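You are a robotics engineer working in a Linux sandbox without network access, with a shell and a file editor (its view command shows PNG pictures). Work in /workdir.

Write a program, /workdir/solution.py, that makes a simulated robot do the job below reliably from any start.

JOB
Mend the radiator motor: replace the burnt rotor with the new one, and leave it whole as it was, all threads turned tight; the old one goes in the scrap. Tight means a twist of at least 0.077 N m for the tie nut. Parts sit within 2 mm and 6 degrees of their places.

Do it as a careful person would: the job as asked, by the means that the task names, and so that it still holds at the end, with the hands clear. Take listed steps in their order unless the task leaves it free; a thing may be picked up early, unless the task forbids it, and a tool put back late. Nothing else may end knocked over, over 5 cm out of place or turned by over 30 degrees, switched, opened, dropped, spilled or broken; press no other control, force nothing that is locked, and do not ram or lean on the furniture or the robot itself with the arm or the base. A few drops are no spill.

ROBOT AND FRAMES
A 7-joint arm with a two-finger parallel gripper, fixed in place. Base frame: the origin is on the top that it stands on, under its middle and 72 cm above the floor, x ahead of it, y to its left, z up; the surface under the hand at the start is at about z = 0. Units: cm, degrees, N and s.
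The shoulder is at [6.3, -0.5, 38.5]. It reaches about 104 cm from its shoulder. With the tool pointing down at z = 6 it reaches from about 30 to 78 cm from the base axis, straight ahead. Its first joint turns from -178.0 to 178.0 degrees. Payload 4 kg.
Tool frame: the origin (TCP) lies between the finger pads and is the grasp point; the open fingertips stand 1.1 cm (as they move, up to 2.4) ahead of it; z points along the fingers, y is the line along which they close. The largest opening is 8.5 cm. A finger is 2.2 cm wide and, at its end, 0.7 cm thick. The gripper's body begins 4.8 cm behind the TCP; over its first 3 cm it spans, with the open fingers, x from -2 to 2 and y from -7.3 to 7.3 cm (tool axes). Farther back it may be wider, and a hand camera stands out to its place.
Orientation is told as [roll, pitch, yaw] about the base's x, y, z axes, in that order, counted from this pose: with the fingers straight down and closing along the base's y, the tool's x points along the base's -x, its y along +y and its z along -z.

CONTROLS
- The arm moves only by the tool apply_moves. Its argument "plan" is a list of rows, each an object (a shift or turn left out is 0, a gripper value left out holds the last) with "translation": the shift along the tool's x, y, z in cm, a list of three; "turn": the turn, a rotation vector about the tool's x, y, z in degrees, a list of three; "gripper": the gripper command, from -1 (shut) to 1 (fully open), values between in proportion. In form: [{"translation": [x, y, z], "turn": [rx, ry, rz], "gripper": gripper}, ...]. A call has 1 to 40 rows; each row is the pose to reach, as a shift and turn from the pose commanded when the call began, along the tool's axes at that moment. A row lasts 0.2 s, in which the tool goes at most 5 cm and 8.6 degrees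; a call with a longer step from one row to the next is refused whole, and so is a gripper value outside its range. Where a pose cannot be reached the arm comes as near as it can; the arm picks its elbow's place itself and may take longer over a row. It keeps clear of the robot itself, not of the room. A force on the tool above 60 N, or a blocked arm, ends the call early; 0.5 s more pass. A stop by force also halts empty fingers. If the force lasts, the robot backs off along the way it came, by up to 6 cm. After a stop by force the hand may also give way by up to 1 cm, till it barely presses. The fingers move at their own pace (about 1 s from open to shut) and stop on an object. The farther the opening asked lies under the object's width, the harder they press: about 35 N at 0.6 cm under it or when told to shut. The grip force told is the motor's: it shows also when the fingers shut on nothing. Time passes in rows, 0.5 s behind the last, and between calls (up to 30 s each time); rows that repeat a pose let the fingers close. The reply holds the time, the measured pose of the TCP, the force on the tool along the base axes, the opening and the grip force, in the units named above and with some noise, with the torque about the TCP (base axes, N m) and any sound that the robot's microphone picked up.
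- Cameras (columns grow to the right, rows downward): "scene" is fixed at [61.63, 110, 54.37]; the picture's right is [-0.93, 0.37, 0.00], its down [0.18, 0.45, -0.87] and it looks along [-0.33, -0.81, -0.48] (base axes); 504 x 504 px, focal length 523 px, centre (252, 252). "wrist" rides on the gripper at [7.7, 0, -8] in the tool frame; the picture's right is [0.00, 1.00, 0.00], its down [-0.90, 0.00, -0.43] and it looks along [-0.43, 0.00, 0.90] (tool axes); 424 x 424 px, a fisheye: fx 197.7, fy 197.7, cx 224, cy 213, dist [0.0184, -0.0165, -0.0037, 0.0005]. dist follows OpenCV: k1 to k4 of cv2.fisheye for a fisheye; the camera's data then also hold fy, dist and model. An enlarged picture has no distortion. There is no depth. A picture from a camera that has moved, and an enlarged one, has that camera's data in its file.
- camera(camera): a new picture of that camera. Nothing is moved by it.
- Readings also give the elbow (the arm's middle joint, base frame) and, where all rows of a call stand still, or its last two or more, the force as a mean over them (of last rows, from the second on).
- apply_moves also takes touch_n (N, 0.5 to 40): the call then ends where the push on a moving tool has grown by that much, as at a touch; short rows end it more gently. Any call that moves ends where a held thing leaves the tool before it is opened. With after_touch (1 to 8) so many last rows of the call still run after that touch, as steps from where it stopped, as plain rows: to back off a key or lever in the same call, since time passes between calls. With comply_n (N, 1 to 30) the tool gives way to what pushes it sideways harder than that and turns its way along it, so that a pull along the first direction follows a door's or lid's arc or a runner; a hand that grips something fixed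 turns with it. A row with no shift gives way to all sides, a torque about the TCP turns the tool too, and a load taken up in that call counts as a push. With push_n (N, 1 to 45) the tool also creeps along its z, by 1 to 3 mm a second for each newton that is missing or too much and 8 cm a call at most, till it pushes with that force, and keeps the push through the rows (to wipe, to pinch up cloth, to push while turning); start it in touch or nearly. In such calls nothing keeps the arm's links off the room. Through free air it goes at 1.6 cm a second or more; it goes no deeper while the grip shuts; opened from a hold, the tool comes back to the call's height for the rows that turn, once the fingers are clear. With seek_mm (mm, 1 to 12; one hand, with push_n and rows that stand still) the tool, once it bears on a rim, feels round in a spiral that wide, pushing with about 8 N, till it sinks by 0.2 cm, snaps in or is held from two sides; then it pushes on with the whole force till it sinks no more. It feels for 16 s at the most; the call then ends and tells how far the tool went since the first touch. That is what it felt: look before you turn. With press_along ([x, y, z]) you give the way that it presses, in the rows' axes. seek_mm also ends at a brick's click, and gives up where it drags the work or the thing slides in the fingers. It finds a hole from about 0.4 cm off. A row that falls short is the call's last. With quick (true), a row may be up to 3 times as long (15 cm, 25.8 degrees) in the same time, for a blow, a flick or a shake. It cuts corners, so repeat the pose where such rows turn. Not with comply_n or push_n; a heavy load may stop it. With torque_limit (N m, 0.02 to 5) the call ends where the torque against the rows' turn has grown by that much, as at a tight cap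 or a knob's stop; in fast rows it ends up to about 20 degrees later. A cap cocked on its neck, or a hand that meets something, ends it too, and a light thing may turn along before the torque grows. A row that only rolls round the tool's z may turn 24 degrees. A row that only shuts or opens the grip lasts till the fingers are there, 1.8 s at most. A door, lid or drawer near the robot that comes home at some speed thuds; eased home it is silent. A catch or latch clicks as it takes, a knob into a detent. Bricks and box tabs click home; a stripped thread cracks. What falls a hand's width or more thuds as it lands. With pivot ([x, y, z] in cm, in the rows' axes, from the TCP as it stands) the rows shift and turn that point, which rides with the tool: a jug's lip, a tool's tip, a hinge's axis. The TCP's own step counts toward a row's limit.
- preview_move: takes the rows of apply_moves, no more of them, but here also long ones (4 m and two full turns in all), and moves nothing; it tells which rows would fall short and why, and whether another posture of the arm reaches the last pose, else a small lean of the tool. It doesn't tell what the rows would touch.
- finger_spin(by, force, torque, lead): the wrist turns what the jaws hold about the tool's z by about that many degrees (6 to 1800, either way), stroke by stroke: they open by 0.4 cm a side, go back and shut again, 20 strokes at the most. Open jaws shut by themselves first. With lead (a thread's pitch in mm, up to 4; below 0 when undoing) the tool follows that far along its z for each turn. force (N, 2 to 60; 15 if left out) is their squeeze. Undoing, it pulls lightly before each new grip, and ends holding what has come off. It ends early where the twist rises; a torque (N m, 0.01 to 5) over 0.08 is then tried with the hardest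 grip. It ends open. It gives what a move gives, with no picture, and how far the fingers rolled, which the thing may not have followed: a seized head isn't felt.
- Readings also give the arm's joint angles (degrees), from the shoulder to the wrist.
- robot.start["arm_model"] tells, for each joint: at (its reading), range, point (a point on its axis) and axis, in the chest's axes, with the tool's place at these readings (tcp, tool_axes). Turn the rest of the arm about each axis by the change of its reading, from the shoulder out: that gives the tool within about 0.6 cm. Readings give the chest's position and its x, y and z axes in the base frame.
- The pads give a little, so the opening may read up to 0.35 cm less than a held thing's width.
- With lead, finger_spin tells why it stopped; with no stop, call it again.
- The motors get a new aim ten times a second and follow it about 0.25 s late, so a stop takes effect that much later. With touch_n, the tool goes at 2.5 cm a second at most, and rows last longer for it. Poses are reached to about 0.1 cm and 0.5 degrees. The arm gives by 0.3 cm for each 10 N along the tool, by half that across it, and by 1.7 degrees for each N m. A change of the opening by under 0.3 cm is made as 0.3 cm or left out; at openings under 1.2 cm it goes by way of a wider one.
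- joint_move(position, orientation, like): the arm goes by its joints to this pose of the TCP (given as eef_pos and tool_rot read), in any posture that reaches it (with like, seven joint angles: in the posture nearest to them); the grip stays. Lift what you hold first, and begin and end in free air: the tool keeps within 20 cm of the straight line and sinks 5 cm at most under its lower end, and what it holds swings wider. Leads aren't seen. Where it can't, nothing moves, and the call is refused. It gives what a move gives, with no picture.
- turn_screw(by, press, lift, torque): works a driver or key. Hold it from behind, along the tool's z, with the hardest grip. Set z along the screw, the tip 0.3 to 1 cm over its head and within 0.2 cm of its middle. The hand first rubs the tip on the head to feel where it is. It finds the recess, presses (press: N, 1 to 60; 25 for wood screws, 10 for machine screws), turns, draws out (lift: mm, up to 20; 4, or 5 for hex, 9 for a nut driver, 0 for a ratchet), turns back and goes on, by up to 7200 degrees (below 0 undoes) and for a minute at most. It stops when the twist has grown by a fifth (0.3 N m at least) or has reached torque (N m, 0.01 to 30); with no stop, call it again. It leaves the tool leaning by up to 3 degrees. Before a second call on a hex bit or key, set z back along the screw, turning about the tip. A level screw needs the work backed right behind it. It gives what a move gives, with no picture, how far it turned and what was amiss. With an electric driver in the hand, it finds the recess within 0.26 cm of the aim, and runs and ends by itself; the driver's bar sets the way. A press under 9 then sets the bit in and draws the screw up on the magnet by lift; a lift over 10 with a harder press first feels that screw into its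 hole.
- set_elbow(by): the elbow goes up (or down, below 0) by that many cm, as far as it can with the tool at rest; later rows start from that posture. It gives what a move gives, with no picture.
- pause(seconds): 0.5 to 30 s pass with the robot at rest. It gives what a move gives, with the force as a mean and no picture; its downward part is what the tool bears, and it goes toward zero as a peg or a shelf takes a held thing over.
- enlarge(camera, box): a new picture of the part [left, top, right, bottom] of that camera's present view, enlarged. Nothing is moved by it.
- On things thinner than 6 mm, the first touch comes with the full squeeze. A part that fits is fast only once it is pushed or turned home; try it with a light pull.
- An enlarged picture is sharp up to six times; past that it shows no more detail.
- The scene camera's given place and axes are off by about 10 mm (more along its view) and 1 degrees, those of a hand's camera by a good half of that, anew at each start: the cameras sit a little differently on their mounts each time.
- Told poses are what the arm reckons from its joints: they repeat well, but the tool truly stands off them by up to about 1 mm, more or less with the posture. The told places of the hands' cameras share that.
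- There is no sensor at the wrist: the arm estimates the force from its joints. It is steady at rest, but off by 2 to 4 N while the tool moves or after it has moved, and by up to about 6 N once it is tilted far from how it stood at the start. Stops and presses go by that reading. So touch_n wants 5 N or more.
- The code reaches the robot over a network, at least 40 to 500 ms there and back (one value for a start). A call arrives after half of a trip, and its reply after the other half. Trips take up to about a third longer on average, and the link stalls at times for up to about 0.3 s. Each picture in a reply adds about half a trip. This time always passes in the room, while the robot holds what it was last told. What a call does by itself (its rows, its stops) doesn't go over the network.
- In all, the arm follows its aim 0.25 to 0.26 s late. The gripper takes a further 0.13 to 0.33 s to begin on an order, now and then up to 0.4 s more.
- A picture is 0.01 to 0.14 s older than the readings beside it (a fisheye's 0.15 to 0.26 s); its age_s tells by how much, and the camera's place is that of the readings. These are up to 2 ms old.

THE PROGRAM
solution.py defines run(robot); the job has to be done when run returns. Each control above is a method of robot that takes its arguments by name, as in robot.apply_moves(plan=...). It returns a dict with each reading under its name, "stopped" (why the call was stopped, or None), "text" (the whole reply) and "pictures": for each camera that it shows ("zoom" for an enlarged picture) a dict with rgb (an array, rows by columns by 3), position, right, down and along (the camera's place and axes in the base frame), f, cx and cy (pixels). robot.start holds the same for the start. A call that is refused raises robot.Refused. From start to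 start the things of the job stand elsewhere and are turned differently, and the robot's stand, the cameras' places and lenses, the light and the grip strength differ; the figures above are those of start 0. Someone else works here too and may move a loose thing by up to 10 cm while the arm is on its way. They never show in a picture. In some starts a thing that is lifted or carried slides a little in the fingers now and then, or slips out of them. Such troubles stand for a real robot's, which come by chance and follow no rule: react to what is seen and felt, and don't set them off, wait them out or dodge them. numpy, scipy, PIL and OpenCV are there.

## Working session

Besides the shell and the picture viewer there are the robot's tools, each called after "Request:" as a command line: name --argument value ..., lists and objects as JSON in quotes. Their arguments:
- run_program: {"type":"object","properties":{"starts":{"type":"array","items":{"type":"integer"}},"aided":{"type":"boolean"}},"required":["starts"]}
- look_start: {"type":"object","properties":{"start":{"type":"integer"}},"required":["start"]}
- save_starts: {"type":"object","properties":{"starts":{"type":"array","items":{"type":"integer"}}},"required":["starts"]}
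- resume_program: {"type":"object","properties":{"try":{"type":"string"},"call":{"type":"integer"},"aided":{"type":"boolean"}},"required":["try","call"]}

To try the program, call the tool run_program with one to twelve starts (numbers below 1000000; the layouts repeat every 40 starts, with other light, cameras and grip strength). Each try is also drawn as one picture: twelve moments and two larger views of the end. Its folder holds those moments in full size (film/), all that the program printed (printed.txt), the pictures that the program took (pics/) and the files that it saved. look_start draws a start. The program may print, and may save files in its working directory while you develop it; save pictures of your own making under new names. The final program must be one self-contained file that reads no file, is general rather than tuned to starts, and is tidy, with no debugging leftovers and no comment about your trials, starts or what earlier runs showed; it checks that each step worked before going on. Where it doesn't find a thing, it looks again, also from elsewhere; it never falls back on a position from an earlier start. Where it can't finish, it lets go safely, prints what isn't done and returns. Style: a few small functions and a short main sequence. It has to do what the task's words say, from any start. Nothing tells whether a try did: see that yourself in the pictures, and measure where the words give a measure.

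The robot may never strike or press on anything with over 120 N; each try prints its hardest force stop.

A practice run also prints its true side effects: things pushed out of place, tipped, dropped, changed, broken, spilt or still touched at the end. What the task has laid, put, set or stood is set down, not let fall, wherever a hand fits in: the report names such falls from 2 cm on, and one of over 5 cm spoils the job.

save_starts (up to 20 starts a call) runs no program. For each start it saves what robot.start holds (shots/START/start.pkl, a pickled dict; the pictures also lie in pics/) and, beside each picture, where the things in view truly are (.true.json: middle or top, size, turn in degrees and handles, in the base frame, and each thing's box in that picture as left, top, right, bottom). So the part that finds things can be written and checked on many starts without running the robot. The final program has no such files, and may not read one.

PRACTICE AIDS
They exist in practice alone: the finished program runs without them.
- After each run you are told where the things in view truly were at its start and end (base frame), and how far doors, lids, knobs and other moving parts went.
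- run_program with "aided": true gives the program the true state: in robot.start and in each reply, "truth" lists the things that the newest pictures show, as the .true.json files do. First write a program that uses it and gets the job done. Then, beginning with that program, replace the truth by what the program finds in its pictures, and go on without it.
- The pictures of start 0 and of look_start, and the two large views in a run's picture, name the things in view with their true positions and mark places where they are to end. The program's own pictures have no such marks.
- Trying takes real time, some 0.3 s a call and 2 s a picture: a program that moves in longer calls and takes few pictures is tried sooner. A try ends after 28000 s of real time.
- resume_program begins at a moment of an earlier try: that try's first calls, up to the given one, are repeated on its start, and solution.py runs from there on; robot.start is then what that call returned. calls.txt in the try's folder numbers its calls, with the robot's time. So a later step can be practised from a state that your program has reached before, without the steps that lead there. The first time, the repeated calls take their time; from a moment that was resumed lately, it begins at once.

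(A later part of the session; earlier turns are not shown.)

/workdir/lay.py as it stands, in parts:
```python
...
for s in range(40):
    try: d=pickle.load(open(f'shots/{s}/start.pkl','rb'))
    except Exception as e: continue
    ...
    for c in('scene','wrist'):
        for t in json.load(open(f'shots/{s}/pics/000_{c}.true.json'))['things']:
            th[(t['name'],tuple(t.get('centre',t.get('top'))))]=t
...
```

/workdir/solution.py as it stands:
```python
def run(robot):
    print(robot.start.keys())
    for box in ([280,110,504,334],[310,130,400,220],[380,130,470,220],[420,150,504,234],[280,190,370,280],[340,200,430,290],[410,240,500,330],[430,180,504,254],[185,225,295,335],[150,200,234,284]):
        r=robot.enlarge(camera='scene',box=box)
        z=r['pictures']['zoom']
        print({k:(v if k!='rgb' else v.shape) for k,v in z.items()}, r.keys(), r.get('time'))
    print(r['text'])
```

```bash
cd /workdir; ls runs/004_start10 runs/004_start10/pics; cat runs/004_start10/calls.txt; cat > mont.py <<'E'
import sys,cv2,numpy as np
out=sys.argv[1]; n=int(sys.argv[2]); sz=int(sys.argv[3]); fs=sys.argv[4:]
ims=[]
for f in fs:
    im=cv2.imread(f); h,w=im.shape[:2]; s=sz/max(h,w); im=cv2.resize(im,None,fx=s,fy=s,interpolation=cv2.INTER_AREA if s<1 else cv2.INTER_CUBIC)
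    c=np.zeros((sz,sz,3),np.uint8); c[:im.shape[0],:im.shape[1]]=im[:sz,:sz]
    cv2.putText(c,f.split('/')[-1][:-4] if 'runs' not in f else f.split('/')[1][-9:]+' '+f.split('/')[-1][:-4],(3,12),0,0.4,(0,255,255),1)
    ims.append(c)
while len(ims)%n: ims.append(np.zeros((sz,sz,3),np.uint8))
cv2.imwrite(out,np.vstack([np.hstack(ims[i:i+n]) for i in range(0,len(ims),n)]))
E
python3 mont.py v/a.png 3 504 $(ls runs/004_start10/pics/*zoom*.png | tail -9)
```

```text
runs/004_start10:
calls.txt
film
film.png
pics
printed.txt
solution.py

runs/004_start10/pics:
000_scene.json
000_scene.png
000_wrist.json
000_wrist.png
001_zoom.json
001_zoom.png
002_zoom.json
002_zoom.png
003_zoom.json
003_zoom.png
004_zoom.json
004_zoom.png
005_zoom.json
005_zoom.png
006_zoom.json
006_zoom.png
007_zoom.json
007_zoom.png
008_zoom.json
008_zoom.png
009_zoom.json
009_zoom.png
011_zoom.json
011_zoom.png
1 0.3 s enlarge
2 0.9 s enlarge
3 1.6 s enlarge
4 2.2 s enlarge
5 2.9 s enlarge
6 3.6 s enlarge
7 4.2 s enlarge
8 5.0 s enlarge
9 5.6 s enlarge
10 6.2 s enlarge
```

View /workdir/v/a.png

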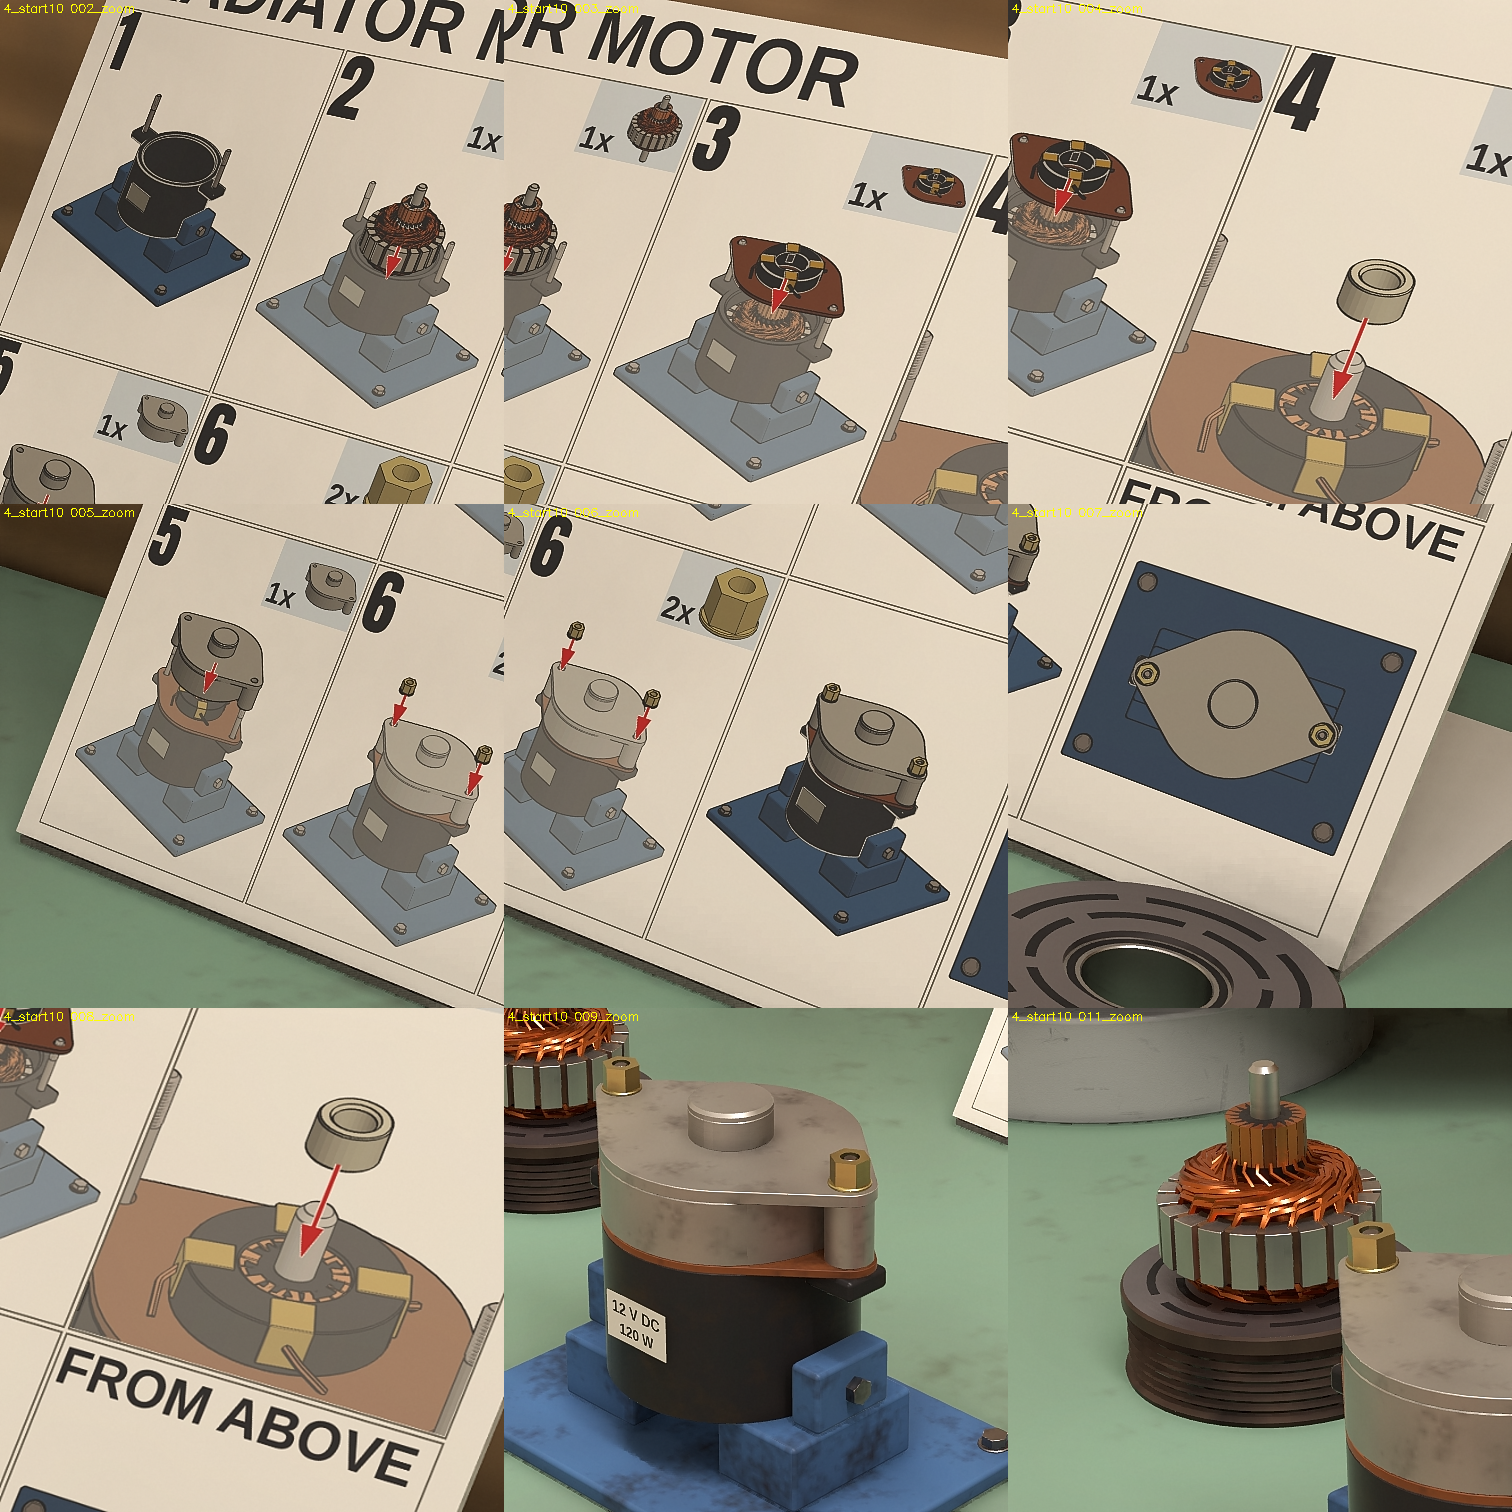

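```bash
cd /workdir; cat > lib0.py <<'E'
import numpy as np, cv2, time, json
from scipy.spatial.transform import Rotation as Rot
R0=np.diag([-1.,1,-1])
def rot(yaw,roll=0,pitch=0): return Rot.from_euler('xyz',[roll,pitch,yaw],degrees=True).as_matrix()@R0
class Arm:
    def __init__(s,robot):
        s.r=robot; s.last=robot.start; s.truth={}; s.take(robot.start,'start')
    def take(s,r,name=''):
        if 'eef_pos' in r:
            s.last=r
            s.p=np.array(r['eef_pos'],float); s.R=Rot.from_euler('xyz',r['tool_rot'],degrees=True).as_matrix()@R0
            extra=[l for l in r['text'].split('\n') if l.split(':')[0] not in('time','eef_pos','tool_rot','wrist_force','ft_torque','grip_width','gripper_force','joint angles','elbow','chest position','chest axes')]
            print(f"{name} t={r['time']} p={r['eef_pos']} rot={r['tool_rot']} F={r['wrist_force']} T={r['ft_torque']} w={r['grip_width']} gf={r['gripper_force']} q7={r['joint angles'][6]} stop={r['stopped']} pics={list(r.get('pictures',{}))}",extra)
        if 'truth' in r: s.truth=r['truth']
        return r
    def show(s,*names):
        th=s.truth['things'] if isinstance(s.truth,dict) else s.truth
        for t in th:
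            if not names or any(n in t['name'] for n in names): print('    ',{k:v for k,v in t.items() if k!='box'})
    def things(s,name):
        th=s.truth['things'] if isinstance(s.truth,dict) else s.truth
        return [t for t in th if t['name']==name]
    def move(s,p=None,R=None,grip=None,step=4.0,ang=8.0,hold=0,name='move',**kw):
        p=s.p if p is None else np.array(p,float); R=s.R if R is None else R
        d=s.R.T@(p-s.p); w=Rot.from_matrix(s.R.T@R).as_rotvec(degrees=True)
        n=max(1,int(np.ceil(max(np.linalg.norm(d)/step,np.linalg.norm(w)/ang))))
        if n+hold>40:
            k=(40-hold)/n*0.95
            s.move(s.p+(p-s.p)*k,s.R@Rot.from_rotvec(w*k,degrees=True).as_matrix(),grip,step,ang,0,name,**kw)
            if s.last['stopped']: return s.last
            return s.move(p,R,grip,step,ang,hold,name,**kw)
        rows=[dict(translation=(d*min(1,i/n)).tolist(),turn=(w*min(1,i/n)).tolist()) for i in range(1,n+hold+1)]
        if grip is not None:
            for r in rows: r['gripper']=grip
        return s.take(s.r.apply_moves(plan=rows,**kw),name)
    def grip(s,width,n=2):
        return s.take(s.r.apply_moves(plan=[dict(gripper=float(np.clip(width/4.25-1,-1,1)))]*n),'grip')
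    def zoom(s,box,camera='wrist'):
        r=s.take(s.r.enlarge(camera=camera,box=[int(b) for b in box])); return r['pictures']['zoom']
    def zoom_at(s,X,half,camera='wrist'):
        pic=s.take(s.r.camera(camera=camera))['pictures'][camera] if camera not in s.last.get('pictures',{}) else s.last['pictures'][camera]
        u,v=project(pic,np.array([X],float))[0]; n=pic['rgb'].shape[0]
        u=np.clip(u,half,n-half); v=np.clip(v,half,n-half)
        return s.zoom([u-half,v-half,u+half,v+half],camera)
def project(pic,X):
    A=np.array([pic['right'],pic['down'],pic['along']]); c=(X-np.array(pic['position']))@A.T
    if pic.get('model')=='fisheye':
        r=np.hypot(c[:,0],c[:,1]); th=np.arctan2(r,c[:,2]); k=pic['dist']
        td=th*(1+k[0]*th**2+k[1]*th**4+k[2]*th**6+k[3]*th**8)
        m=c[:,:2]*(td/np.maximum(r,1e-9))[:,None]
    else: m=c[:,:2]/c[:,2:]
    return m*[pic['f'],pic.get('fy',pic['f'])]+[pic['cx'],pic['cy']]
E
cat > e1.py <<'E'
def run(robot):
    a=Arm(robot); print(type(a.truth)); a.show()
    t0=time.time()
    c=np.array([28,39,0.])
    a.move([28,39,30],rot(0))
    a.move([28,39,19],rot(0))
    a.move([28,39,19],rot(0))
    z=a.zoom_at(c+[0,0,12.3],90); print({k:(v if k!='rgb' else v.shape) for k,v in z.items()})
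    n=c+[0,-5.7,0]
    a.grip(2.4)
    a.move(n+[0,0,18],rot(0))
    a.move(n+[0,0,18],rot(0))
    z=a.zoom_at(n+[0,0,13],35);print({k:(v if k!='rgb' else v.shape) for k,v in z.items()})
    a.move(n+[0,0,15.0],rot(0),step=0.5)
    a.move(n+[0,0,15.0],rot(0),step=0.5)
    z=a.zoom_at(n+[0,0,13],35)
    a.zoom_at(n+[0,0,13],42,'scene')
    a.grip(0)
    z=a.zoom_at(n+[0,0,13],35)
    a.zoom_at(n+[0,0,13],42,'scene')
    a.show('nut')
    for i in range(3):
        r=a.take(robot.finger_spin(by=-720,force=20,lead=-0.8),'spin')
        a.take(robot.camera(camera='wrist'))
        z=a.zoom_at(n+[0,0,13],35)
        a.show('nut')
    print(time.time()-t0)
E
cat lib0.py e1.py > solution.py
```

```text
(no output)
```

Request:
run_program --starts '[0]' --aided true

```text
start 0: the program ran to its end; ended at 218 s after 33 calls; force stops 0; side effects: none; picture: runs/005_start0/film.png
truly, at the start (base frame, cm): new rotor middle [29.2, 14.9, 5.5], turned 69.0 degrees; brush plate middle [28.0, 39.0, 10.1], turned 90.0 degrees; end cover middle [28.0, 39.0, 11.7], turned 90.0 degrees; tie nut middle [28.0, 33.3, 12.8], turned 90.0 degrees; tie nut middle [28.0, 44.7, 12.8], turned 90.0 degrees; scrap top [32.0, 63.0, 0.4], turned 90.0 degrees; old pulley middle [29.2, 14.9, 1.7], turned 69.0 degrees
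truly, at the end (base frame, cm): new rotor middle [29.2, 14.9, 5.5], turned 69.0 degrees; brush plate middle [28.0, 39.0, 10.1], turned 90.0 degrees; end cover middle [28.0, 39.0, 11.7], turned 90.0 degrees; tie nut middle [28.0, 33.3, 13.4], turned 90.0 degrees; tie nut middle [28.0, 44.7, 12.8], turned 90.0 degrees; scrap top [32.0, 63.0, 0.4], turned 90.0 degrees; leaflet middle [6.7, 37.3, 13.3], turned 99.0 degrees; old pulley middle [29.2, 14.9, 1.7], turned 69.0 degrees; scrap tray middle [32.0, 63.0, 2.0], turned 90.0 degrees; old pulley middle [11.0, 66.0, 1.7], turned 90.0 degrees
-01]), 'along': array([ 0.4301, -0.0022, -0.9028]), 'f': 1160.5, 'cx': 211.8, 'cy': 113.9, 'age_s': 0.193, 'rgb': (424, 424, 3)}
move t=9.8 p=[27.96, 33.3, 14.94] rot=[-0.1, 0.0, 0.0] F=[-0.1, -1.0, -0.4] T=[0.13, -0.05, 0.04] w=2.43 gf=0.1 q7=109.4 stop=None pics=[] ["joints allow a turn about the tool's z of: [360.0, -110.0]"]
move t=10.5 p=[27.99, 33.28, 14.98] rot=[-0.1, 0.0, 0.0] F=[-0.3, -1.1, -0.5] T=[0.1, -0.11, 0.05] w=2.43 gf=0.0 q7=109.4 stop=None pics=[] ["joints allow a turn about the tool's z of: [360.0, -110.0]"]
grip t=12.4 p=[27.99, 33.33, 14.98] rot=[0.0, 0.0, 0.0] F=[-0.1, 0.4, -0.6] T=[0.07, -0.06, 0.03] w=1.22 gf=35.4 q7=109.4 stop=None pics=[] ['mean force: [-0.18, -0.44, -0.49]', "joints allow a turn about the tool's z of: [360.0, -110.0]"]
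     {'name': 'tie nut', 'centre': [28.0, 33.3, 12.8], 'size': [1.2, 1.4, 1.0], 'yaw': 90.0, 'tilt': 0, 'foot_top_z': [12.3, 13.3]}
     {'name': 'tie nut', 'centre': [28.0, 44.7, 12.8], 'size': [1.2, 1.4, 1.0], 'yaw': 90.0, 'tilt': 0, 'foot_top_z': [12.3, 13.3]}
spin t=80.2 p=[27.99, 33.33, 15.19] rot=[-0.2, 0.0, -0.2] F=[-0.3, 0.0, -1.3] T=[-0.08, -0.19, 0.01] w=1.94 gf=0.1 q7=87.5 stop=None pics=[] ['mean force: [-0.23, 0.01, -1.17]', 'fingers rolled: -720.0', 'strokes: 6']
     {'name': 'tie nut', 'centre': [28.0, 33.3, 13.0], 'size': [1.2, 1.4, 1.0], 'yaw': 90.0, 'tilt': 0, 'foot_top_z': [12.5, 13.5]}
     {'name': 'tie nut', 'centre': [28.0, 44.7, 12.8], 'size': [1.2, 1.4, 1.0], 'yaw': 90.0, 'tilt': 0, 'foot_top_z': [12.3, 13.3]}
spin t=148.5 p=[27.97, 33.34, 15.35] rot=[-0.5, 0.0, -0.5] F=[-0.3, -0.1, 0.1] T=[0.0, 0.03, 0.06] w=1.94 gf=0.1 q7=82.7 stop=None pics=[] ['mean force: [-0.27, -0.04, 0.1]', 'fingers rolled: -720.0', 'strokes: 6']
     {'name': 'tie nut', 'centre': [28.0, 33.3, 13.2], 'size': [1.2, 1.4, 1.0], 'yaw': 89.0, 'tilt': 0, 'foot_top_z': [12.7, 13.7]}
     {'name': 'tie nut', 'centre': [28.0, 44.7, 12.8], 'size': [1.2, 1.4, 1.0], 'yaw': 90.0, 'tilt': 0, 'foot_top_z': [12.3, 13.3]}
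spin t=217.8 p=[27.96, 33.36, 15.62] rot=[-0.8, -0.1, -0.2] F=[-0.6, 0.3, -1.2] T=[0.09, -0.04, 0.12] w=1.94 gf=0.2 q7=81.9 stop=None pics=[] ['mean force: [-0.68, 0.22, -1.2]', 'fingers rolled: -720.0', 'strokes: 6']
     {'name': 'tie nut', 'centre': [28.0, 33.3, 13.4], 'size': [1.2, 1.4, 1.0], 'yaw': 90.0, 'tilt': 0, 'foot_top_z': [12.9, 13.9]}
     {'name': 'tie nut', 'centre': [28.0, 44.7, 12.8], 'size': [1.2, 1.4, 1.0], 'yaw': 90.0, 'tilt': 0, 'foot_top_z': [12.3, 13.3]}
142.53070616722107
```

```bash
cd /workdir; head -c 3500 runs/005_start0/printed.txt | cut -c1-260; ls runs/005_start0/pics/*.png | xargs -n1 basename | tr '\n' ' ';  python3 mont.py v/a.png 3 504 $(ls runs/005_start0/pics/*zoom*.png | tail -9)
```

```text
start t=0.0 p=[37.02, 27.34, 41.71] rot=[0.1, -0.1, -0.1] F=[0.0, 0.0, 0.0] T=[0.0, 0.0, 0.0] w=8.51 gf=0.1 q7=134.8 stop=None pics=['scene', 'wrist'] []
<class 'list'>
     {'name': 'new rotor', 'centre': [29.2, 14.9, 5.5], 'size': [7.6, 7.6, 11.0], 'yaw': 69.0, 'tilt': 0, 'foot_top_z': [0.0, 11.0]}
     {'name': 'brush plate', 'centre': [28.0, 39.0, 10.1], 'size': [13.3, 9.2, 1.6], 'yaw': 90.0, 'tilt': 0, 'foot_top_z': [9.3, 10.9]}
     {'name': 'end cover', 'centre': [28.0, 39.0, 11.7], 'size': [13.3, 9.2, 4.2], 'yaw': 90.0, 'tilt': 0, 'foot_top_z': [9.6, 13.8]}
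     {'name': 'tie nut', 'centre': [28.0, 33.3, 12.8], 'size': [1.2, 1.4, 1.0], 'yaw': 90.0, 'tilt': 0, 'foot_top_z': [12.3, 13.3]}
     {'name': 'tie nut', 'centre': [28.0, 44.7, 12.8], 'size': [1.2, 1.4, 1.0], 'yaw': 90.0, 'tilt': 0, 'foot_top_z': [12.3, 13.3]}
     {'name': 'scrap', 'top': [32.0, 63.0, 0.4], 'size': [16.4, 13.4], 'yaw': 90.0}
     {'name': 'old pulley', 'centre': [29.2, 14.9, 1.7], 'size': [10.4, 10.4, 3.3], 'yaw': 69.0, 'tilt': 0, 'foot_top_z': [0.0, 3.3]}
move t=1.7 p=[27.97, 39.03, 29.94] rot=[0.0, -0.1, -0.1] F=[-0.1, -1.0, 0.0] T=[-0.04, -0.05, -0.03] w=8.51 gf=0.1 q7=110.9 stop=None pics=[] ["joints allow a turn about the tool's z of: [360.0, -120.0]"]
move t=2.8 p=[27.99, 38.93, 19.07] rot=[0.0, 0.0, -0.1] F=[-0.2, -1.1, -1.2] T=[0.17, -0.09, 0.07] w=8.51 gf=0.0 q7=107.8 stop=None pics=[] ["joints allow a turn about the tool's z of: [350.0, -110.0]"]
move t=3.7 p=[28.0, 39.01, 18.99] rot=[0.0, 0.0, 0.2] F=[-0.7, -0.9, -1.5] T=[0.15, -0.13, 0.04] w=8.51 gf=0.1 q7=108.0 stop=None pics=[] ["joints allow a turn about the tool's z of: [350.0, -110.0]"]
{'position': array([20.38, 38.94, 27.03]), 'right': array([-7.4e-03,  1.0e+00, -1.0e-04]), 'down': array([0.9025, 0.0067, 0.4306]), 'along': array([ 0.4306,  0.003 , -0.9025]), 'f': 397.4, 'cx': 211.8, 'cy': 195.5, 'age_s': 0.196, 'rgb': (424, 424, 3)}
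grip t=6.0 p=[28.0, 39.02, 18.99] rot=[0.0, 0.0, 0.4] F=[0.0, -0.3, -1.9] T=[0.02, -0.1, -0.02] w=2.43 gf=0.0 q7=108.1 stop=None pics=[] ['mean force: [0.08, -0.24, -1.9]', "joints allow a turn about the tool's z of: [350.0, -110.0]"]
move t=6.9 p=[27.97, 33.29, 18.02] rot=[0.1, 0.0, 0.0] F=[0.1, -0.1, -0.2] T=[-0.12, -0.06, -0.02] w=2.43 gf=0.1 q7=110.0 stop=None pics=[] ["joints allow a turn about the tool's z of: [360.0, -110.0]"]
move t=7.7 p=[27.99, 33.33, 18.02] rot=[-0.1, 0.0, 0.0] F=[0.1, 0.3, -0.2] T=[-0.15, -0.06, 0.0] w=2.43 gf=0.1 q7=110.0 stop=None pics=[] ["joints allow a turn about the tool's z of: [360.0, -110.0]"]
{'position': array([20.37, 33.26, 26.03]), 'right': array([ 0.0012,  1.    , -0.0019]), 'down': array([ 9.028e-01, -3.000e-04,  4.301e-01]), 'along': array([ 0.4301, -0.0022, -0.9028]), 'f': 1160.5, 'cx': 211.8, 'cy': 113.9, 'age_s': 0.193, 'rgb': (424, 424, 3
move t=9.8 p=[27.96, 33.3, 14.94] rot=[-0.1, 0.0, 0.0] F=[-0.1, -1.0, -0.4] T=[0.13, -0.05, 0.04] w=2.43 gf=0.1 q7=109.4 stop=None pics=[] ["joints allow a turn about the tool's z of: [360.0, -110.0]"]
move t=10.5 p=[27.99, 33.28, 14.98] rot=[-0.1, 0.0, 0.0] F=[-0.3, -1.1, -0.5] T=[0.1, -0.11, 0.05] w=2.43 gf=0.0 q7=109.4 stop=None pics=[] ["joints allow a turn about the tool's z of: [360.0, -110.0]"]
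grip t=12.4 p=[27.99, 33.33, 14.98] rot=[0.0, 0.0, 0.0] F=[-0.1, 0.4, -0.6] T=[0.07, -0.06, 0.03] w=1.22 gf=35.4 q7=109.4 stop=None pics=[] ['mean force: [-0.18, -0.44, -0.49]', "joints allow a turn about the tool's z of: [360.0, -110.0]"]
     {'name': 'tie nut', 'centre': [2
000_scene.png 000_wrist.png 004_wrist.png 005_zoom.png 010_wrist.png 011_zoom.png 014_wrist.png 015_zoom.png 016_scene.png 017_zoom.png 019_wrist.png 020_zoom.png 021_scene.png 022_zoom.png 025_wrist.png 026_wrist.png 027_zoom.png 030_wrist.png 031_wrist.png 032_zoom.png 035_wrist.png 036_wrist.png 037_zoom.png 
```

View /workdir/v/a.png

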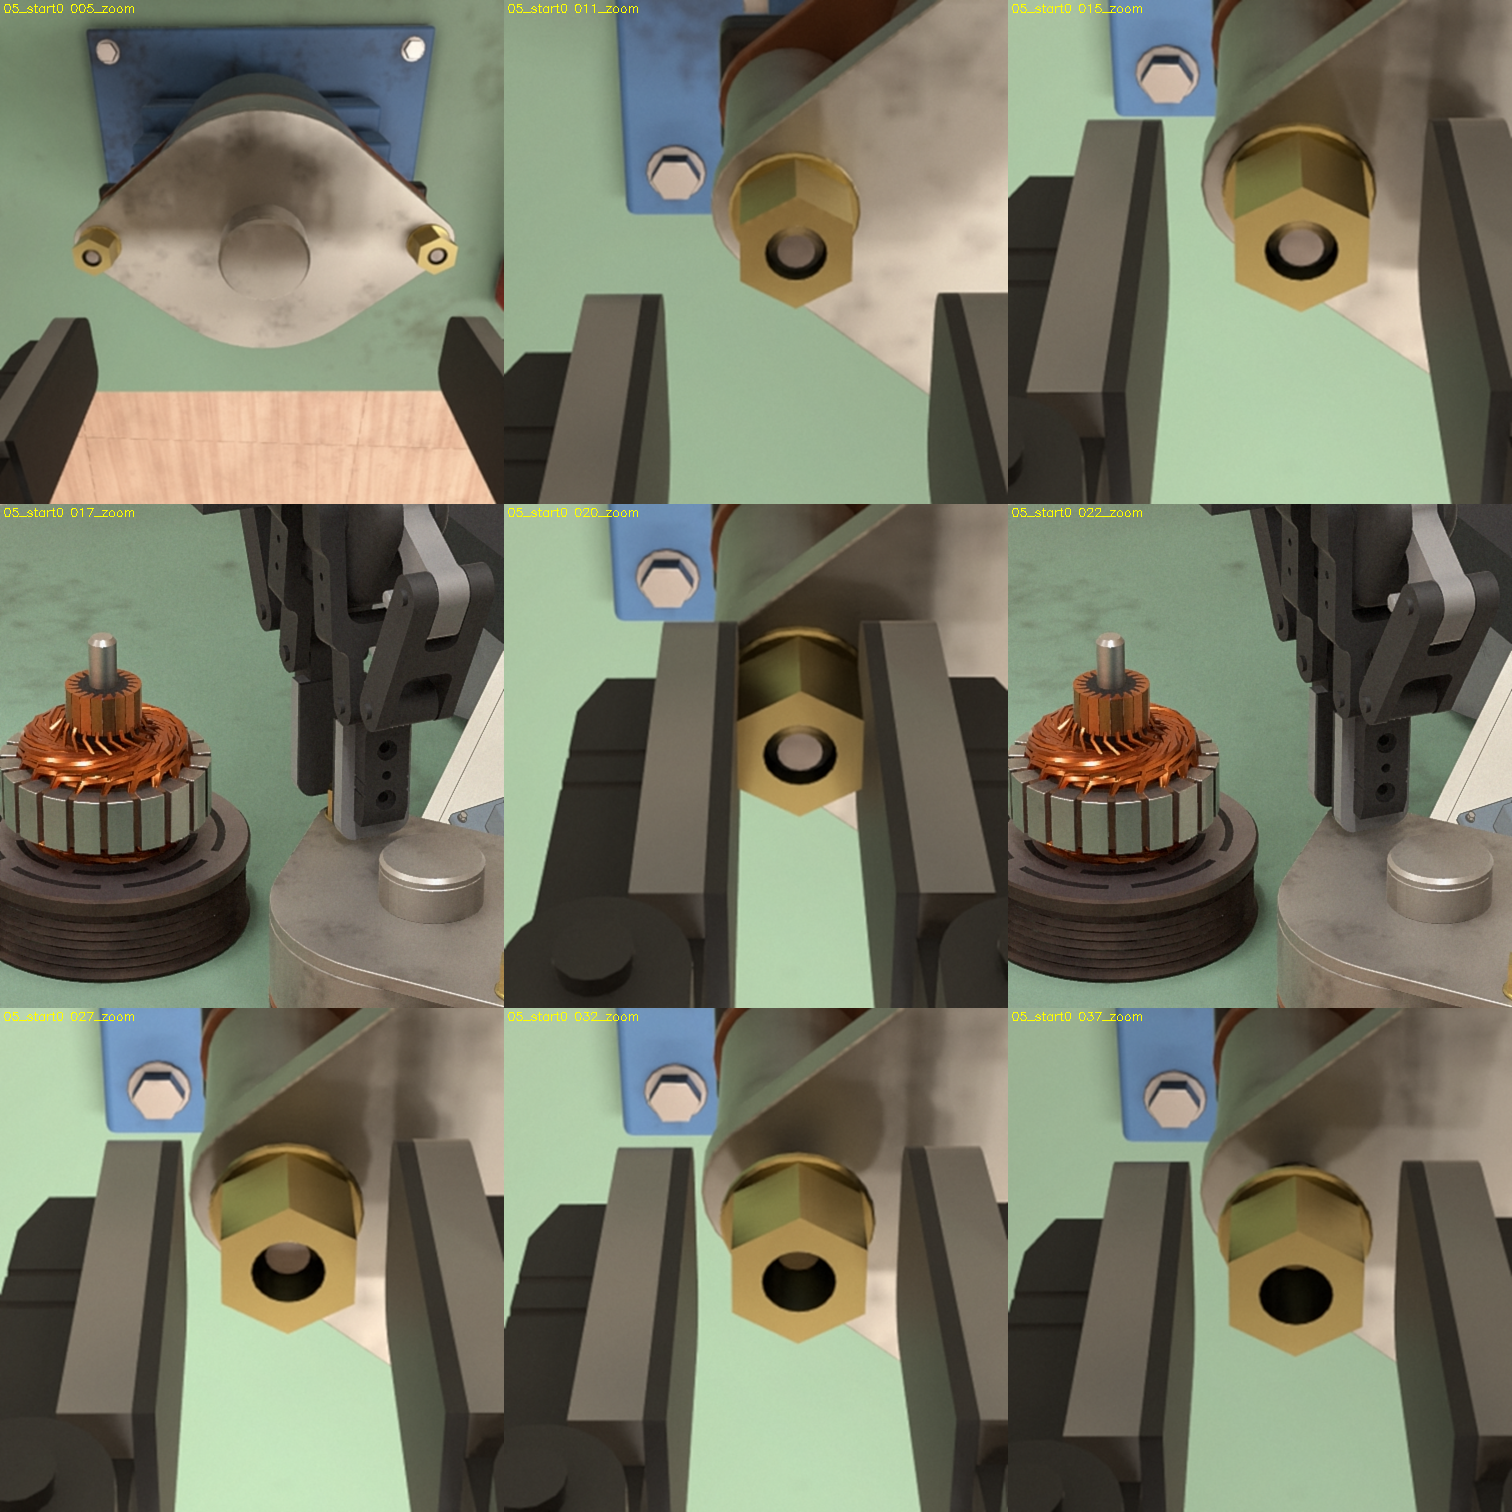

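```bash
cd /workdir; tail -3 runs/005_start0/calls.txt; cat > e2.py <<'E'
def roll(a,deg,dz=0,grip=None,name='roll',**kw):
    n=int(np.ceil(abs(deg)/23))
    rows=[dict(translation=[0,0,dz*i/n],turn=[0,0,deg*i/n]) for i in range(1,n+1)]
    return a.take(a.r.apply_moves(plan=rows,**kw),name)
def run(robot):
    a=Arm(robot); t0=time.time()
    a.take(robot.pause(seconds=0.5))
    n=np.array([28,33.3,0])
    roll(a,30); a.show('nut')
    roll(a,-30); 
    try:
        roll(a,-60)
        a.grip(0)
        r=roll(a,60,0.0166); a.show('nut')
    except Exception as e: print(e)
    print(time.time()-t0)
    for i in range(4):
        r=a.take(robot.finger_spin(by=-720,force=20,lead=-1.0),'spin')
        print(r['text'])
        a.take(robot.camera(camera='wrist'))
        a.show('nut'); print(time.time()-t0)
        if r['gripper_force']>3: break
    z=a.zoom_at(n+[0,0,14],35)
    a.move(a.p+[0,0,2])
    z=a.zoom_at(n+[0,0,15],35)
    a.zoom_at(n+[0,0,13],42,'scene')
E
cat lib0.py e2.py > solution.py
```

```text
31 217.8 s camera
32 217.9 s camera
33 218.0 s enlarge
```

Request:
resume_program --try "runs/005_start0" --call 33 --aided true

```text
start 0: the program ran to its end; ended at 248 s after 15 calls; force stops 0; side effects: fm nut0 is still touched; picture: runs/006_start0/film.png
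truly, at the start (base frame, cm): new rotor middle [29.2, 14.9, 5.5], turned 69.0 degrees; brush plate middle [28.0, 39.0, 10.1], turned 90.0 degrees; end cover middle [28.0, 39.0, 11.7], turned 90.0 degrees; tie nut middle [28.0, 33.3, 12.8], turned 90.0 degrees; tie nut middle [28.0, 44.7, 12.8], turned 90.0 degrees; scrap top [32.0, 63.0, 0.4], turned 90.0 degrees; old pulley middle [29.2, 14.9, 1.7], turned 69.0 degrees
truly, at the end (base frame, cm): new rotor middle [29.2, 14.9, 5.5], turned 69.0 degrees; brush plate middle [28.0, 39.0, 10.1], turned 90.0 degrees; end cover middle [28.0, 39.0, 11.7], turned 90.0 degrees; tie nut middle [28.0, 33.3, 16.0], turned -60.0 degrees; tie nut middle [28.0, 44.7, 12.8], turned 90.0 degrees; scrap top [32.0, 63.0, 0.4], turned 90.0 degrees; leaflet middle [6.7, 37.3, 13.3], turned 99.0 degrees; old pulley middle [29.2, 14.9, 1.7], turned 69.0 degrees; scrap tray middle [32.0, 63.0, 2.0], turned 90.0 degrees; old pulley middle [11.0, 66.0, 1.7], turned 90.0 degrees
12.9, 13.9]}
     {'name': 'tie nut', 'centre': [28.0, 44.7, 12.8], 'size': [1.2, 1.4, 1.0], 'yaw': 90.0, 'tilt': 0, 'foot_top_z': [12.3, 13.3]}
roll t=220.9 p=[27.96, 33.32, 15.65] rot=[-0.7, -0.1, 0.1] F=[-1.0, -0.2, -1.5] T=[0.14, -0.3, 0.11] w=1.94 gf=0.1 q7=87.3 stop=None pics=[] ["joints allow a turn about the tool's z of: [360.0, -110.0]"]
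roll t=222.2 p=[27.89, 33.38, 15.61] rot=[-0.5, 0.4, 60.1] F=[-1.8, 0.3, -0.5] T=[0.1, -0.22, 0.11] w=1.94 gf=0.1 q7=121.8 stop=None pics=[] ["joints allow a turn about the tool's z of: [360.0, -60.0]"]
grip t=224.2 p=[27.98, 33.31, 15.69] rot=[-0.7, 0.4, 60.0] F=[1.1, -0.5, -0.4] T=[-0.05, -0.27, 0.01] w=1.22 gf=35.1 q7=121.8 stop=None pics=[] ['mean force: [-0.19, -0.14, -0.39]', "joints allow a turn about the tool's z of: [360.0, -60.0]"]
roll t=225.5 p=[27.99, 33.33, 15.67] rot=[-0.6, -0.2, -0.2] F=[1.3, -0.8, -0.5] T=[0.03, 0.04, 0.15] w=1.22 gf=34.5 q7=87.1 stop=None pics=[] ["joints allow a turn about the tool's z of: [360.0, -110.0]"]
     {'name': 'tie nut', 'centre': [28.0, 33.3, 13.4], 'size': [1.2, 1.4, 1.0], 'yaw': 30.0, 'tilt': 0, 'foot_top_z': [12.9, 13.9]}
     {'name': 'tie nut', 'centre': [28.0, 44.7, 12.8], 'size': [1.2, 1.4, 1.0], 'yaw': 90.0, 'tilt': 0, 'foot_top_z': [12.3, 13.3]}
4.379762649536133
spin t=246.3 p=[27.95, 33.31, 16.3] rot=[-0.3, 0.5, 89.8] F=[-0.5, -0.1, -1.5] T=[-0.02, -0.09, -0.11] w=1.22 gf=35.4 q7=160.0 stop=it has come off its thread and is still held pics=[] ['fingers rolled: -270.0', 'strokes: 3', 'stopped: it has come off its thread and is still held']
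time: 246.3
eef_pos: [27.95, 33.31, 16.3]
tool_rot: [-0.3, 0.5, 89.8]
wrist_force: [-0.5, -0.1, -1.5]
ft_torque: [-0.02, -0.09, -0.11]
grip_width: 1.22
gripper_force: 35.4
joint angles: [18.9, 50.8, -60.6, 112.6, 57.2, 54.1, 160.0]
elbow: [36.81, 9.59, 65.5]
chest position: [-0.0, -0.0, 38.5]
chest axes: [[1.0, 0.0, 0.0], [0.0, 1.0, 0.0], [0.0, 0.0, 1.0]]
fingers rolled: -270.0
strokes: 3
stopped: it has come off its thread and is still held
     {'name': 'tie nut', 'centre': [28.0, 33.2, 14.0], 'size': [1.2, 1.4, 1.0], 'yaw': -60.0, 'tilt': 1, 'foot_top_z': [13.5, 14.5]}
     {'name': 'tie nut', 'centre': [28.0, 44.7, 12.8], 'size': [1.2, 1.4, 1.0], 'yaw': 90.0, 'tilt': 0, 'foot_top_z': [12.3, 13.3]}
17.638071298599243
move t=247.2 p=[28.01, 33.34, 18.31] rot=[-0.3, 0.5, 89.8] F=[-0.5, 0.3, -1.0] T=[0.12, -0.17, 0.16] w=1.22 gf=35.2 q7=162.1 stop=None pics=[] ["joints allow a turn about the tool's z of: [360.0, -20.0]"]
```

```bash
cd /workdir; head -3 runs/006_start0/calls.txt; tail -3 runs/006_start0/calls.txt; cat > rect.py <<'E'
import pickle,json,numpy as np,cv2
from lib0 import project
def truth(s):
    th={}
    for c in('scene','wrist'):
        for t in json.load(open(f'shots/{s}/pics/000_{c}.true.json'))['things']:
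            th[(t['name'],tuple(t.get('centre',t.get('top'))))]=t
    return list(th.values())
def start(s): return pickle.load(open(f'shots/{s}/start.pkl','rb'))
if __name__=='__main__':
  ims=[]
  for s in [0,1,3,4,5,8,9,10,11,24,31,37]:
    d=start(s); T=truth(s); cv=[t for t in T if t['name']=='end cover'][0]
    y=np.radians(cv['yaw']); U=np.array([np.cos(y),np.sin(y),0]); V=np.array([-U[1],U[0],0]); O=np.array(cv['centre'])*[1,1,0]
    uu,vv=np.meshgrid(np.arange(-60,60,0.2),np.arange(50,-30,-0.2))
    X=O+uu.reshape(-1,1)*U+vv.reshape(-1,1)*V
    pic=d['pictures']['wrist']; m=project(pic,X).reshape(*uu.shape,2).astype(np.float32)
    im=cv2.remap(pic['rgb'],m[...,0],m[...,1],cv2.INTER_LINEAR)[:,:,::-1].copy()
    for k in range(0,600,50):
        for j in range(0,400,50): cv2.circle(im,(k,j),1,(0,255,255),-1)
    b=np.array([6,0,0])-O; cv2.circle(im,(int((b@U+60)*5),int((50-b@V)*5)),8,(255,0,255),2)
    for r in (26,72): cv2.circle(im,(int((b@U+60)*5),int((50-b@V)*5)),r*5,(255,0,255),1)
    cv2.putText(im,str(s),(5,20),0,0.7,(0,255,255),2); ims.append(im)
  cv2.imwrite('v/a.png',np.vstack([np.hstack(ims[i:i+3]) for i in range(0,12,3)]))
E
python3 rect.py
```

```text
1 1.7 s apply_moves
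2 2.8 s apply_moves
3 3.7 s apply_moves
46 247.4 s enlarge
47 247.4 s camera
48 247.5 s enlarge
```

View /workdir/v/a.png

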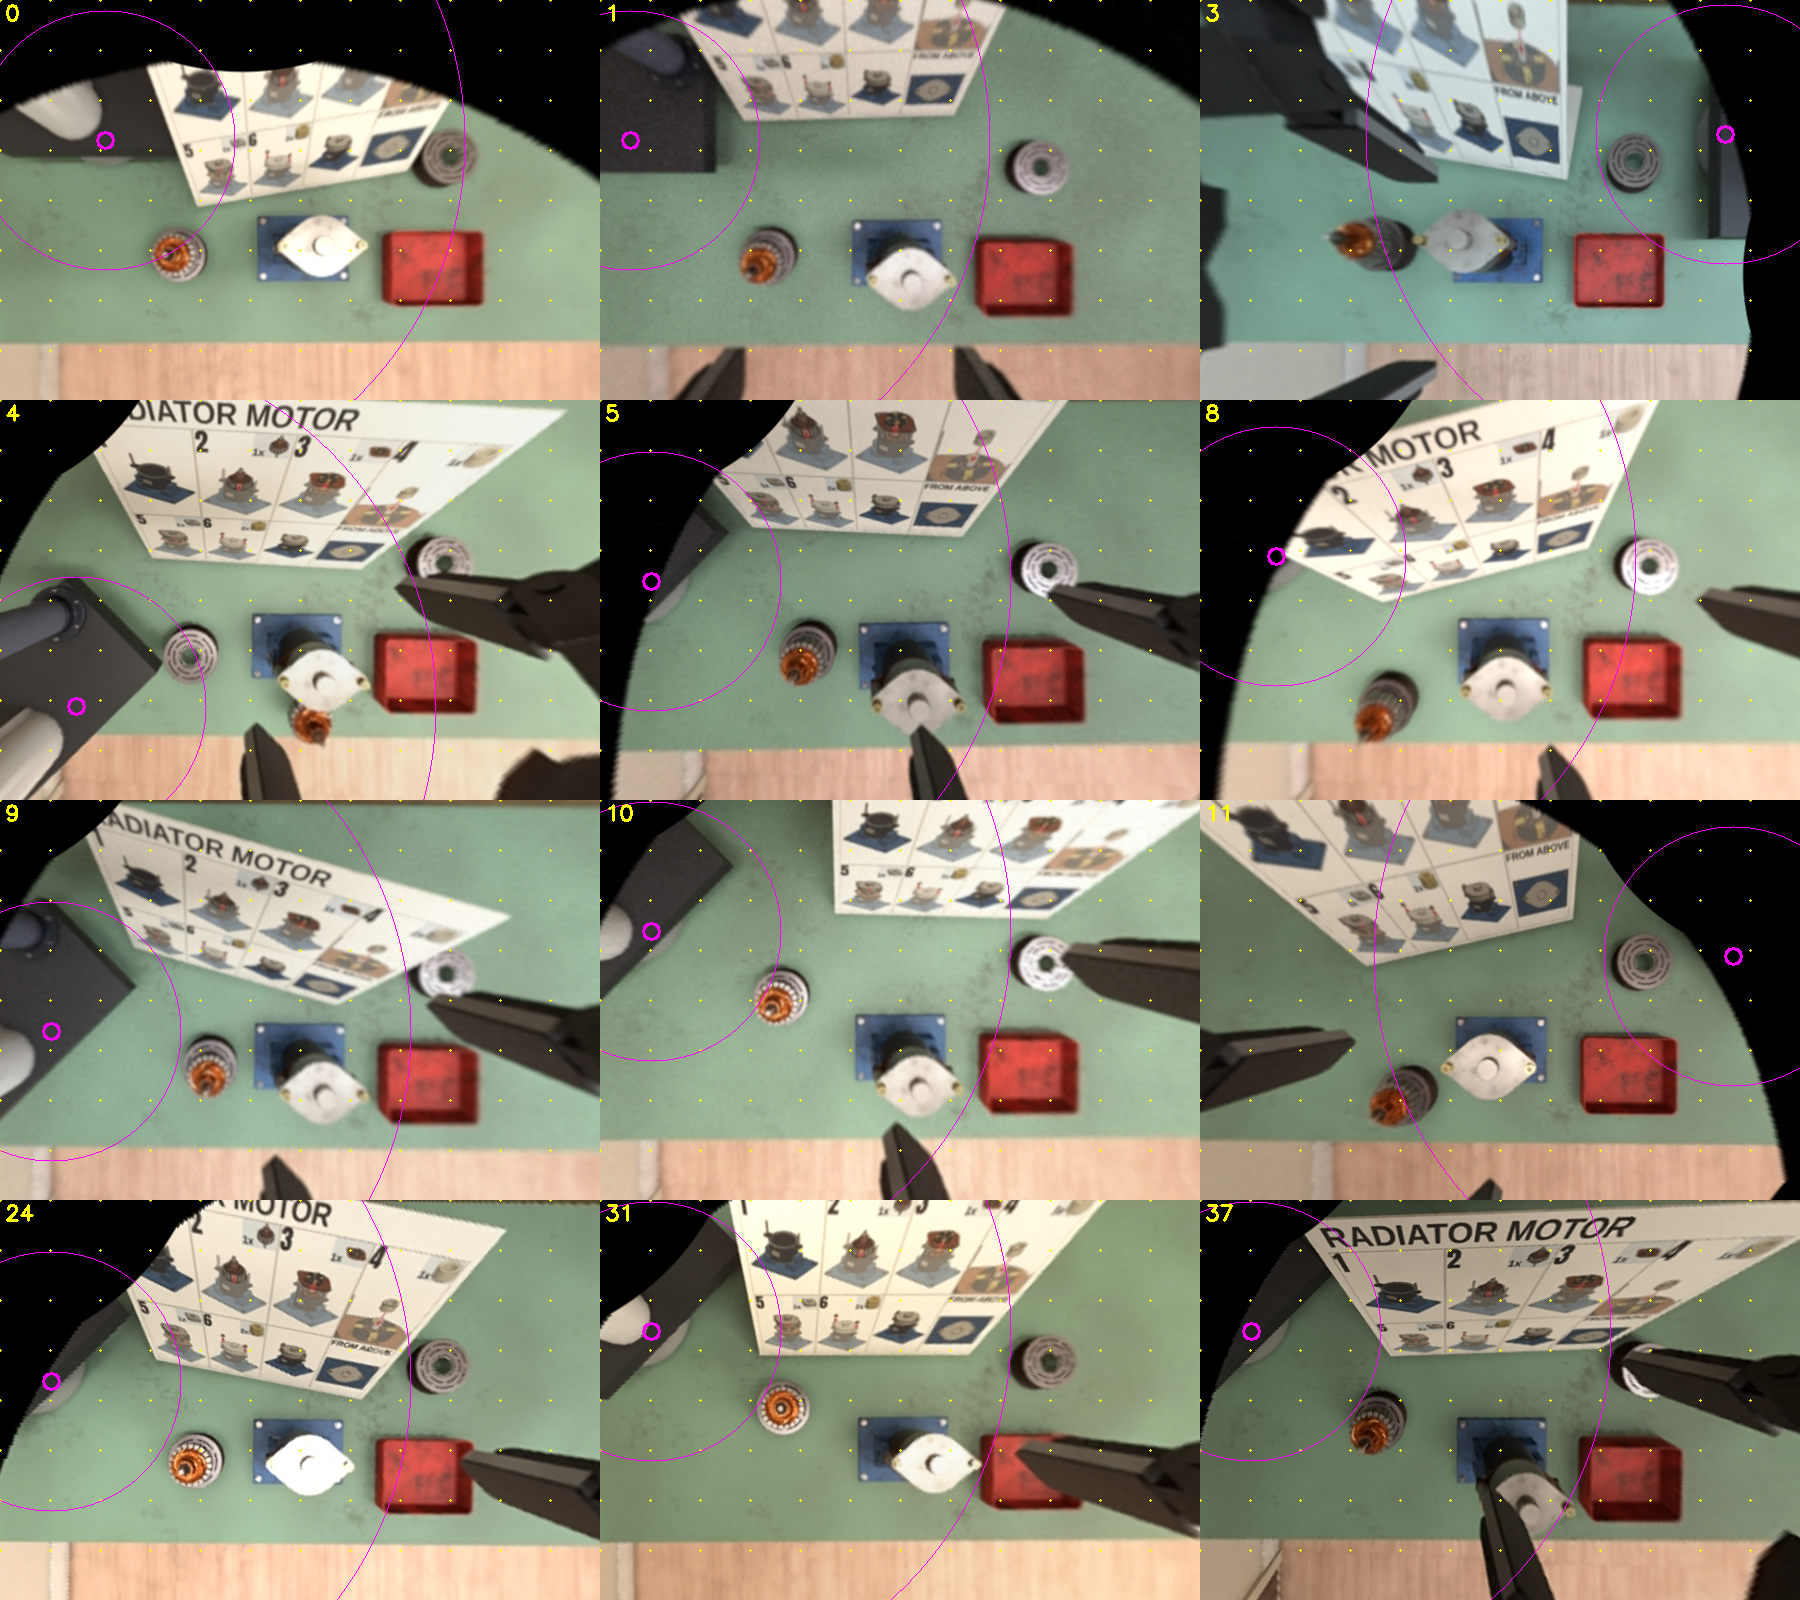

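```bash
cd /workdir; cat >> lib0.py <<'E'
def roll(a,deg,dz=0,grip=None,name='roll',**kw):
    n=int(np.ceil(abs(deg)/23))
    rows=[dict(translation=[0,0,dz*i/n],turn=[0,0,deg*i/n]) for i in range(1,n+1)]
    return a.take(a.r.apply_moves(plan=rows,**kw),name)
def go(a,p,R,**kw):
    a.move(p,R,**kw); return a.move(p,R,name='fix')
def look(a,*names):
    a.take(a.r.camera(camera='wrist')); a.show(*names)
E
cat > e3.py <<'E'
def run(robot):
    a=Arm(robot); t0=time.time()
    a.take(robot.pause(seconds=0.5))
    a.move([40,33,19],rot(90)); a.move([40,33,4],rot(90)); a.move([40,33,2.0],rot(90),step=0.3,touch_n=6)
    a.grip(2.4); a.move([40,33,6],rot(90)); look(a,'nut'); a.zoom_at([40,33,0.5],35)
    a.move([40,33,19],rot(90))
    n=np.array([28,44.7,0])
    go(a,n+[0,0,18],rot(0)); go(a,n+[0,0,15],rot(0),step=1)
    print(time.time()-t0)
    roll(a,120)
    for k in range(8):
        a.grip(0,1)
        roll(a,-240,-0.1*240/360)
        a.grip(2.2,1)
        roll(a,240)
        a.move([28,44.7,15+0.1*(k+1)*240/360],rot(-120))
        print(time.time()-t0, a.last['joint angles'])
    look(a,'nut')
    r=a.take(robot.finger_spin(by=-1080,force=20,lead=-1.0),'spin')
    print(time.time()-t0)
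    a.move(a.p+[0,0,3]); look(a,'nut')
    a.move([40,38,19],rot(90)); a.move([40,38,4],rot(90)); a.move([40,38,2.0],rot(90),step=0.3,touch_n=6)
    a.grip(2.4); a.move([40,38,19],rot(90)); look(a,'nut')
    a.grip(5)
    go(a,[28,39,19],rot(0)); a.zoom_at([28,39,12.3],90); a.zoom_at([28,33.3,12.3],35)
    go(a,[28,39,14.9],rot(0),step=1)
    a.grip(0); a.zoom_at([28,39,12.3],110)
    a.move([28,39,21],rot(0),step=0.5); look(a)
    a.zoom_at([28,39,13],110); a.zoom_at([28,39,13],60,'scene')
    a.move([40.5,17,21],rot(0)); a.move([40.5,17,6.5],rot(0)); a.move([40.5,17,4.5],rot(0),step=0.3,touch_n=6)
    a.grip(5); a.move([40.5,17,19],rot(0)); look(a)
    go(a,[28,39,17],rot(0));look(a); a.zoom_at([28,39,11],90); a.zoom_at([28,39,11],35); a.zoom_at([28,39,11],42,'scene')
    print(time.time()-t0)
E
cat lib0.py e3.py > solution.py
```

```text
(no output)
```

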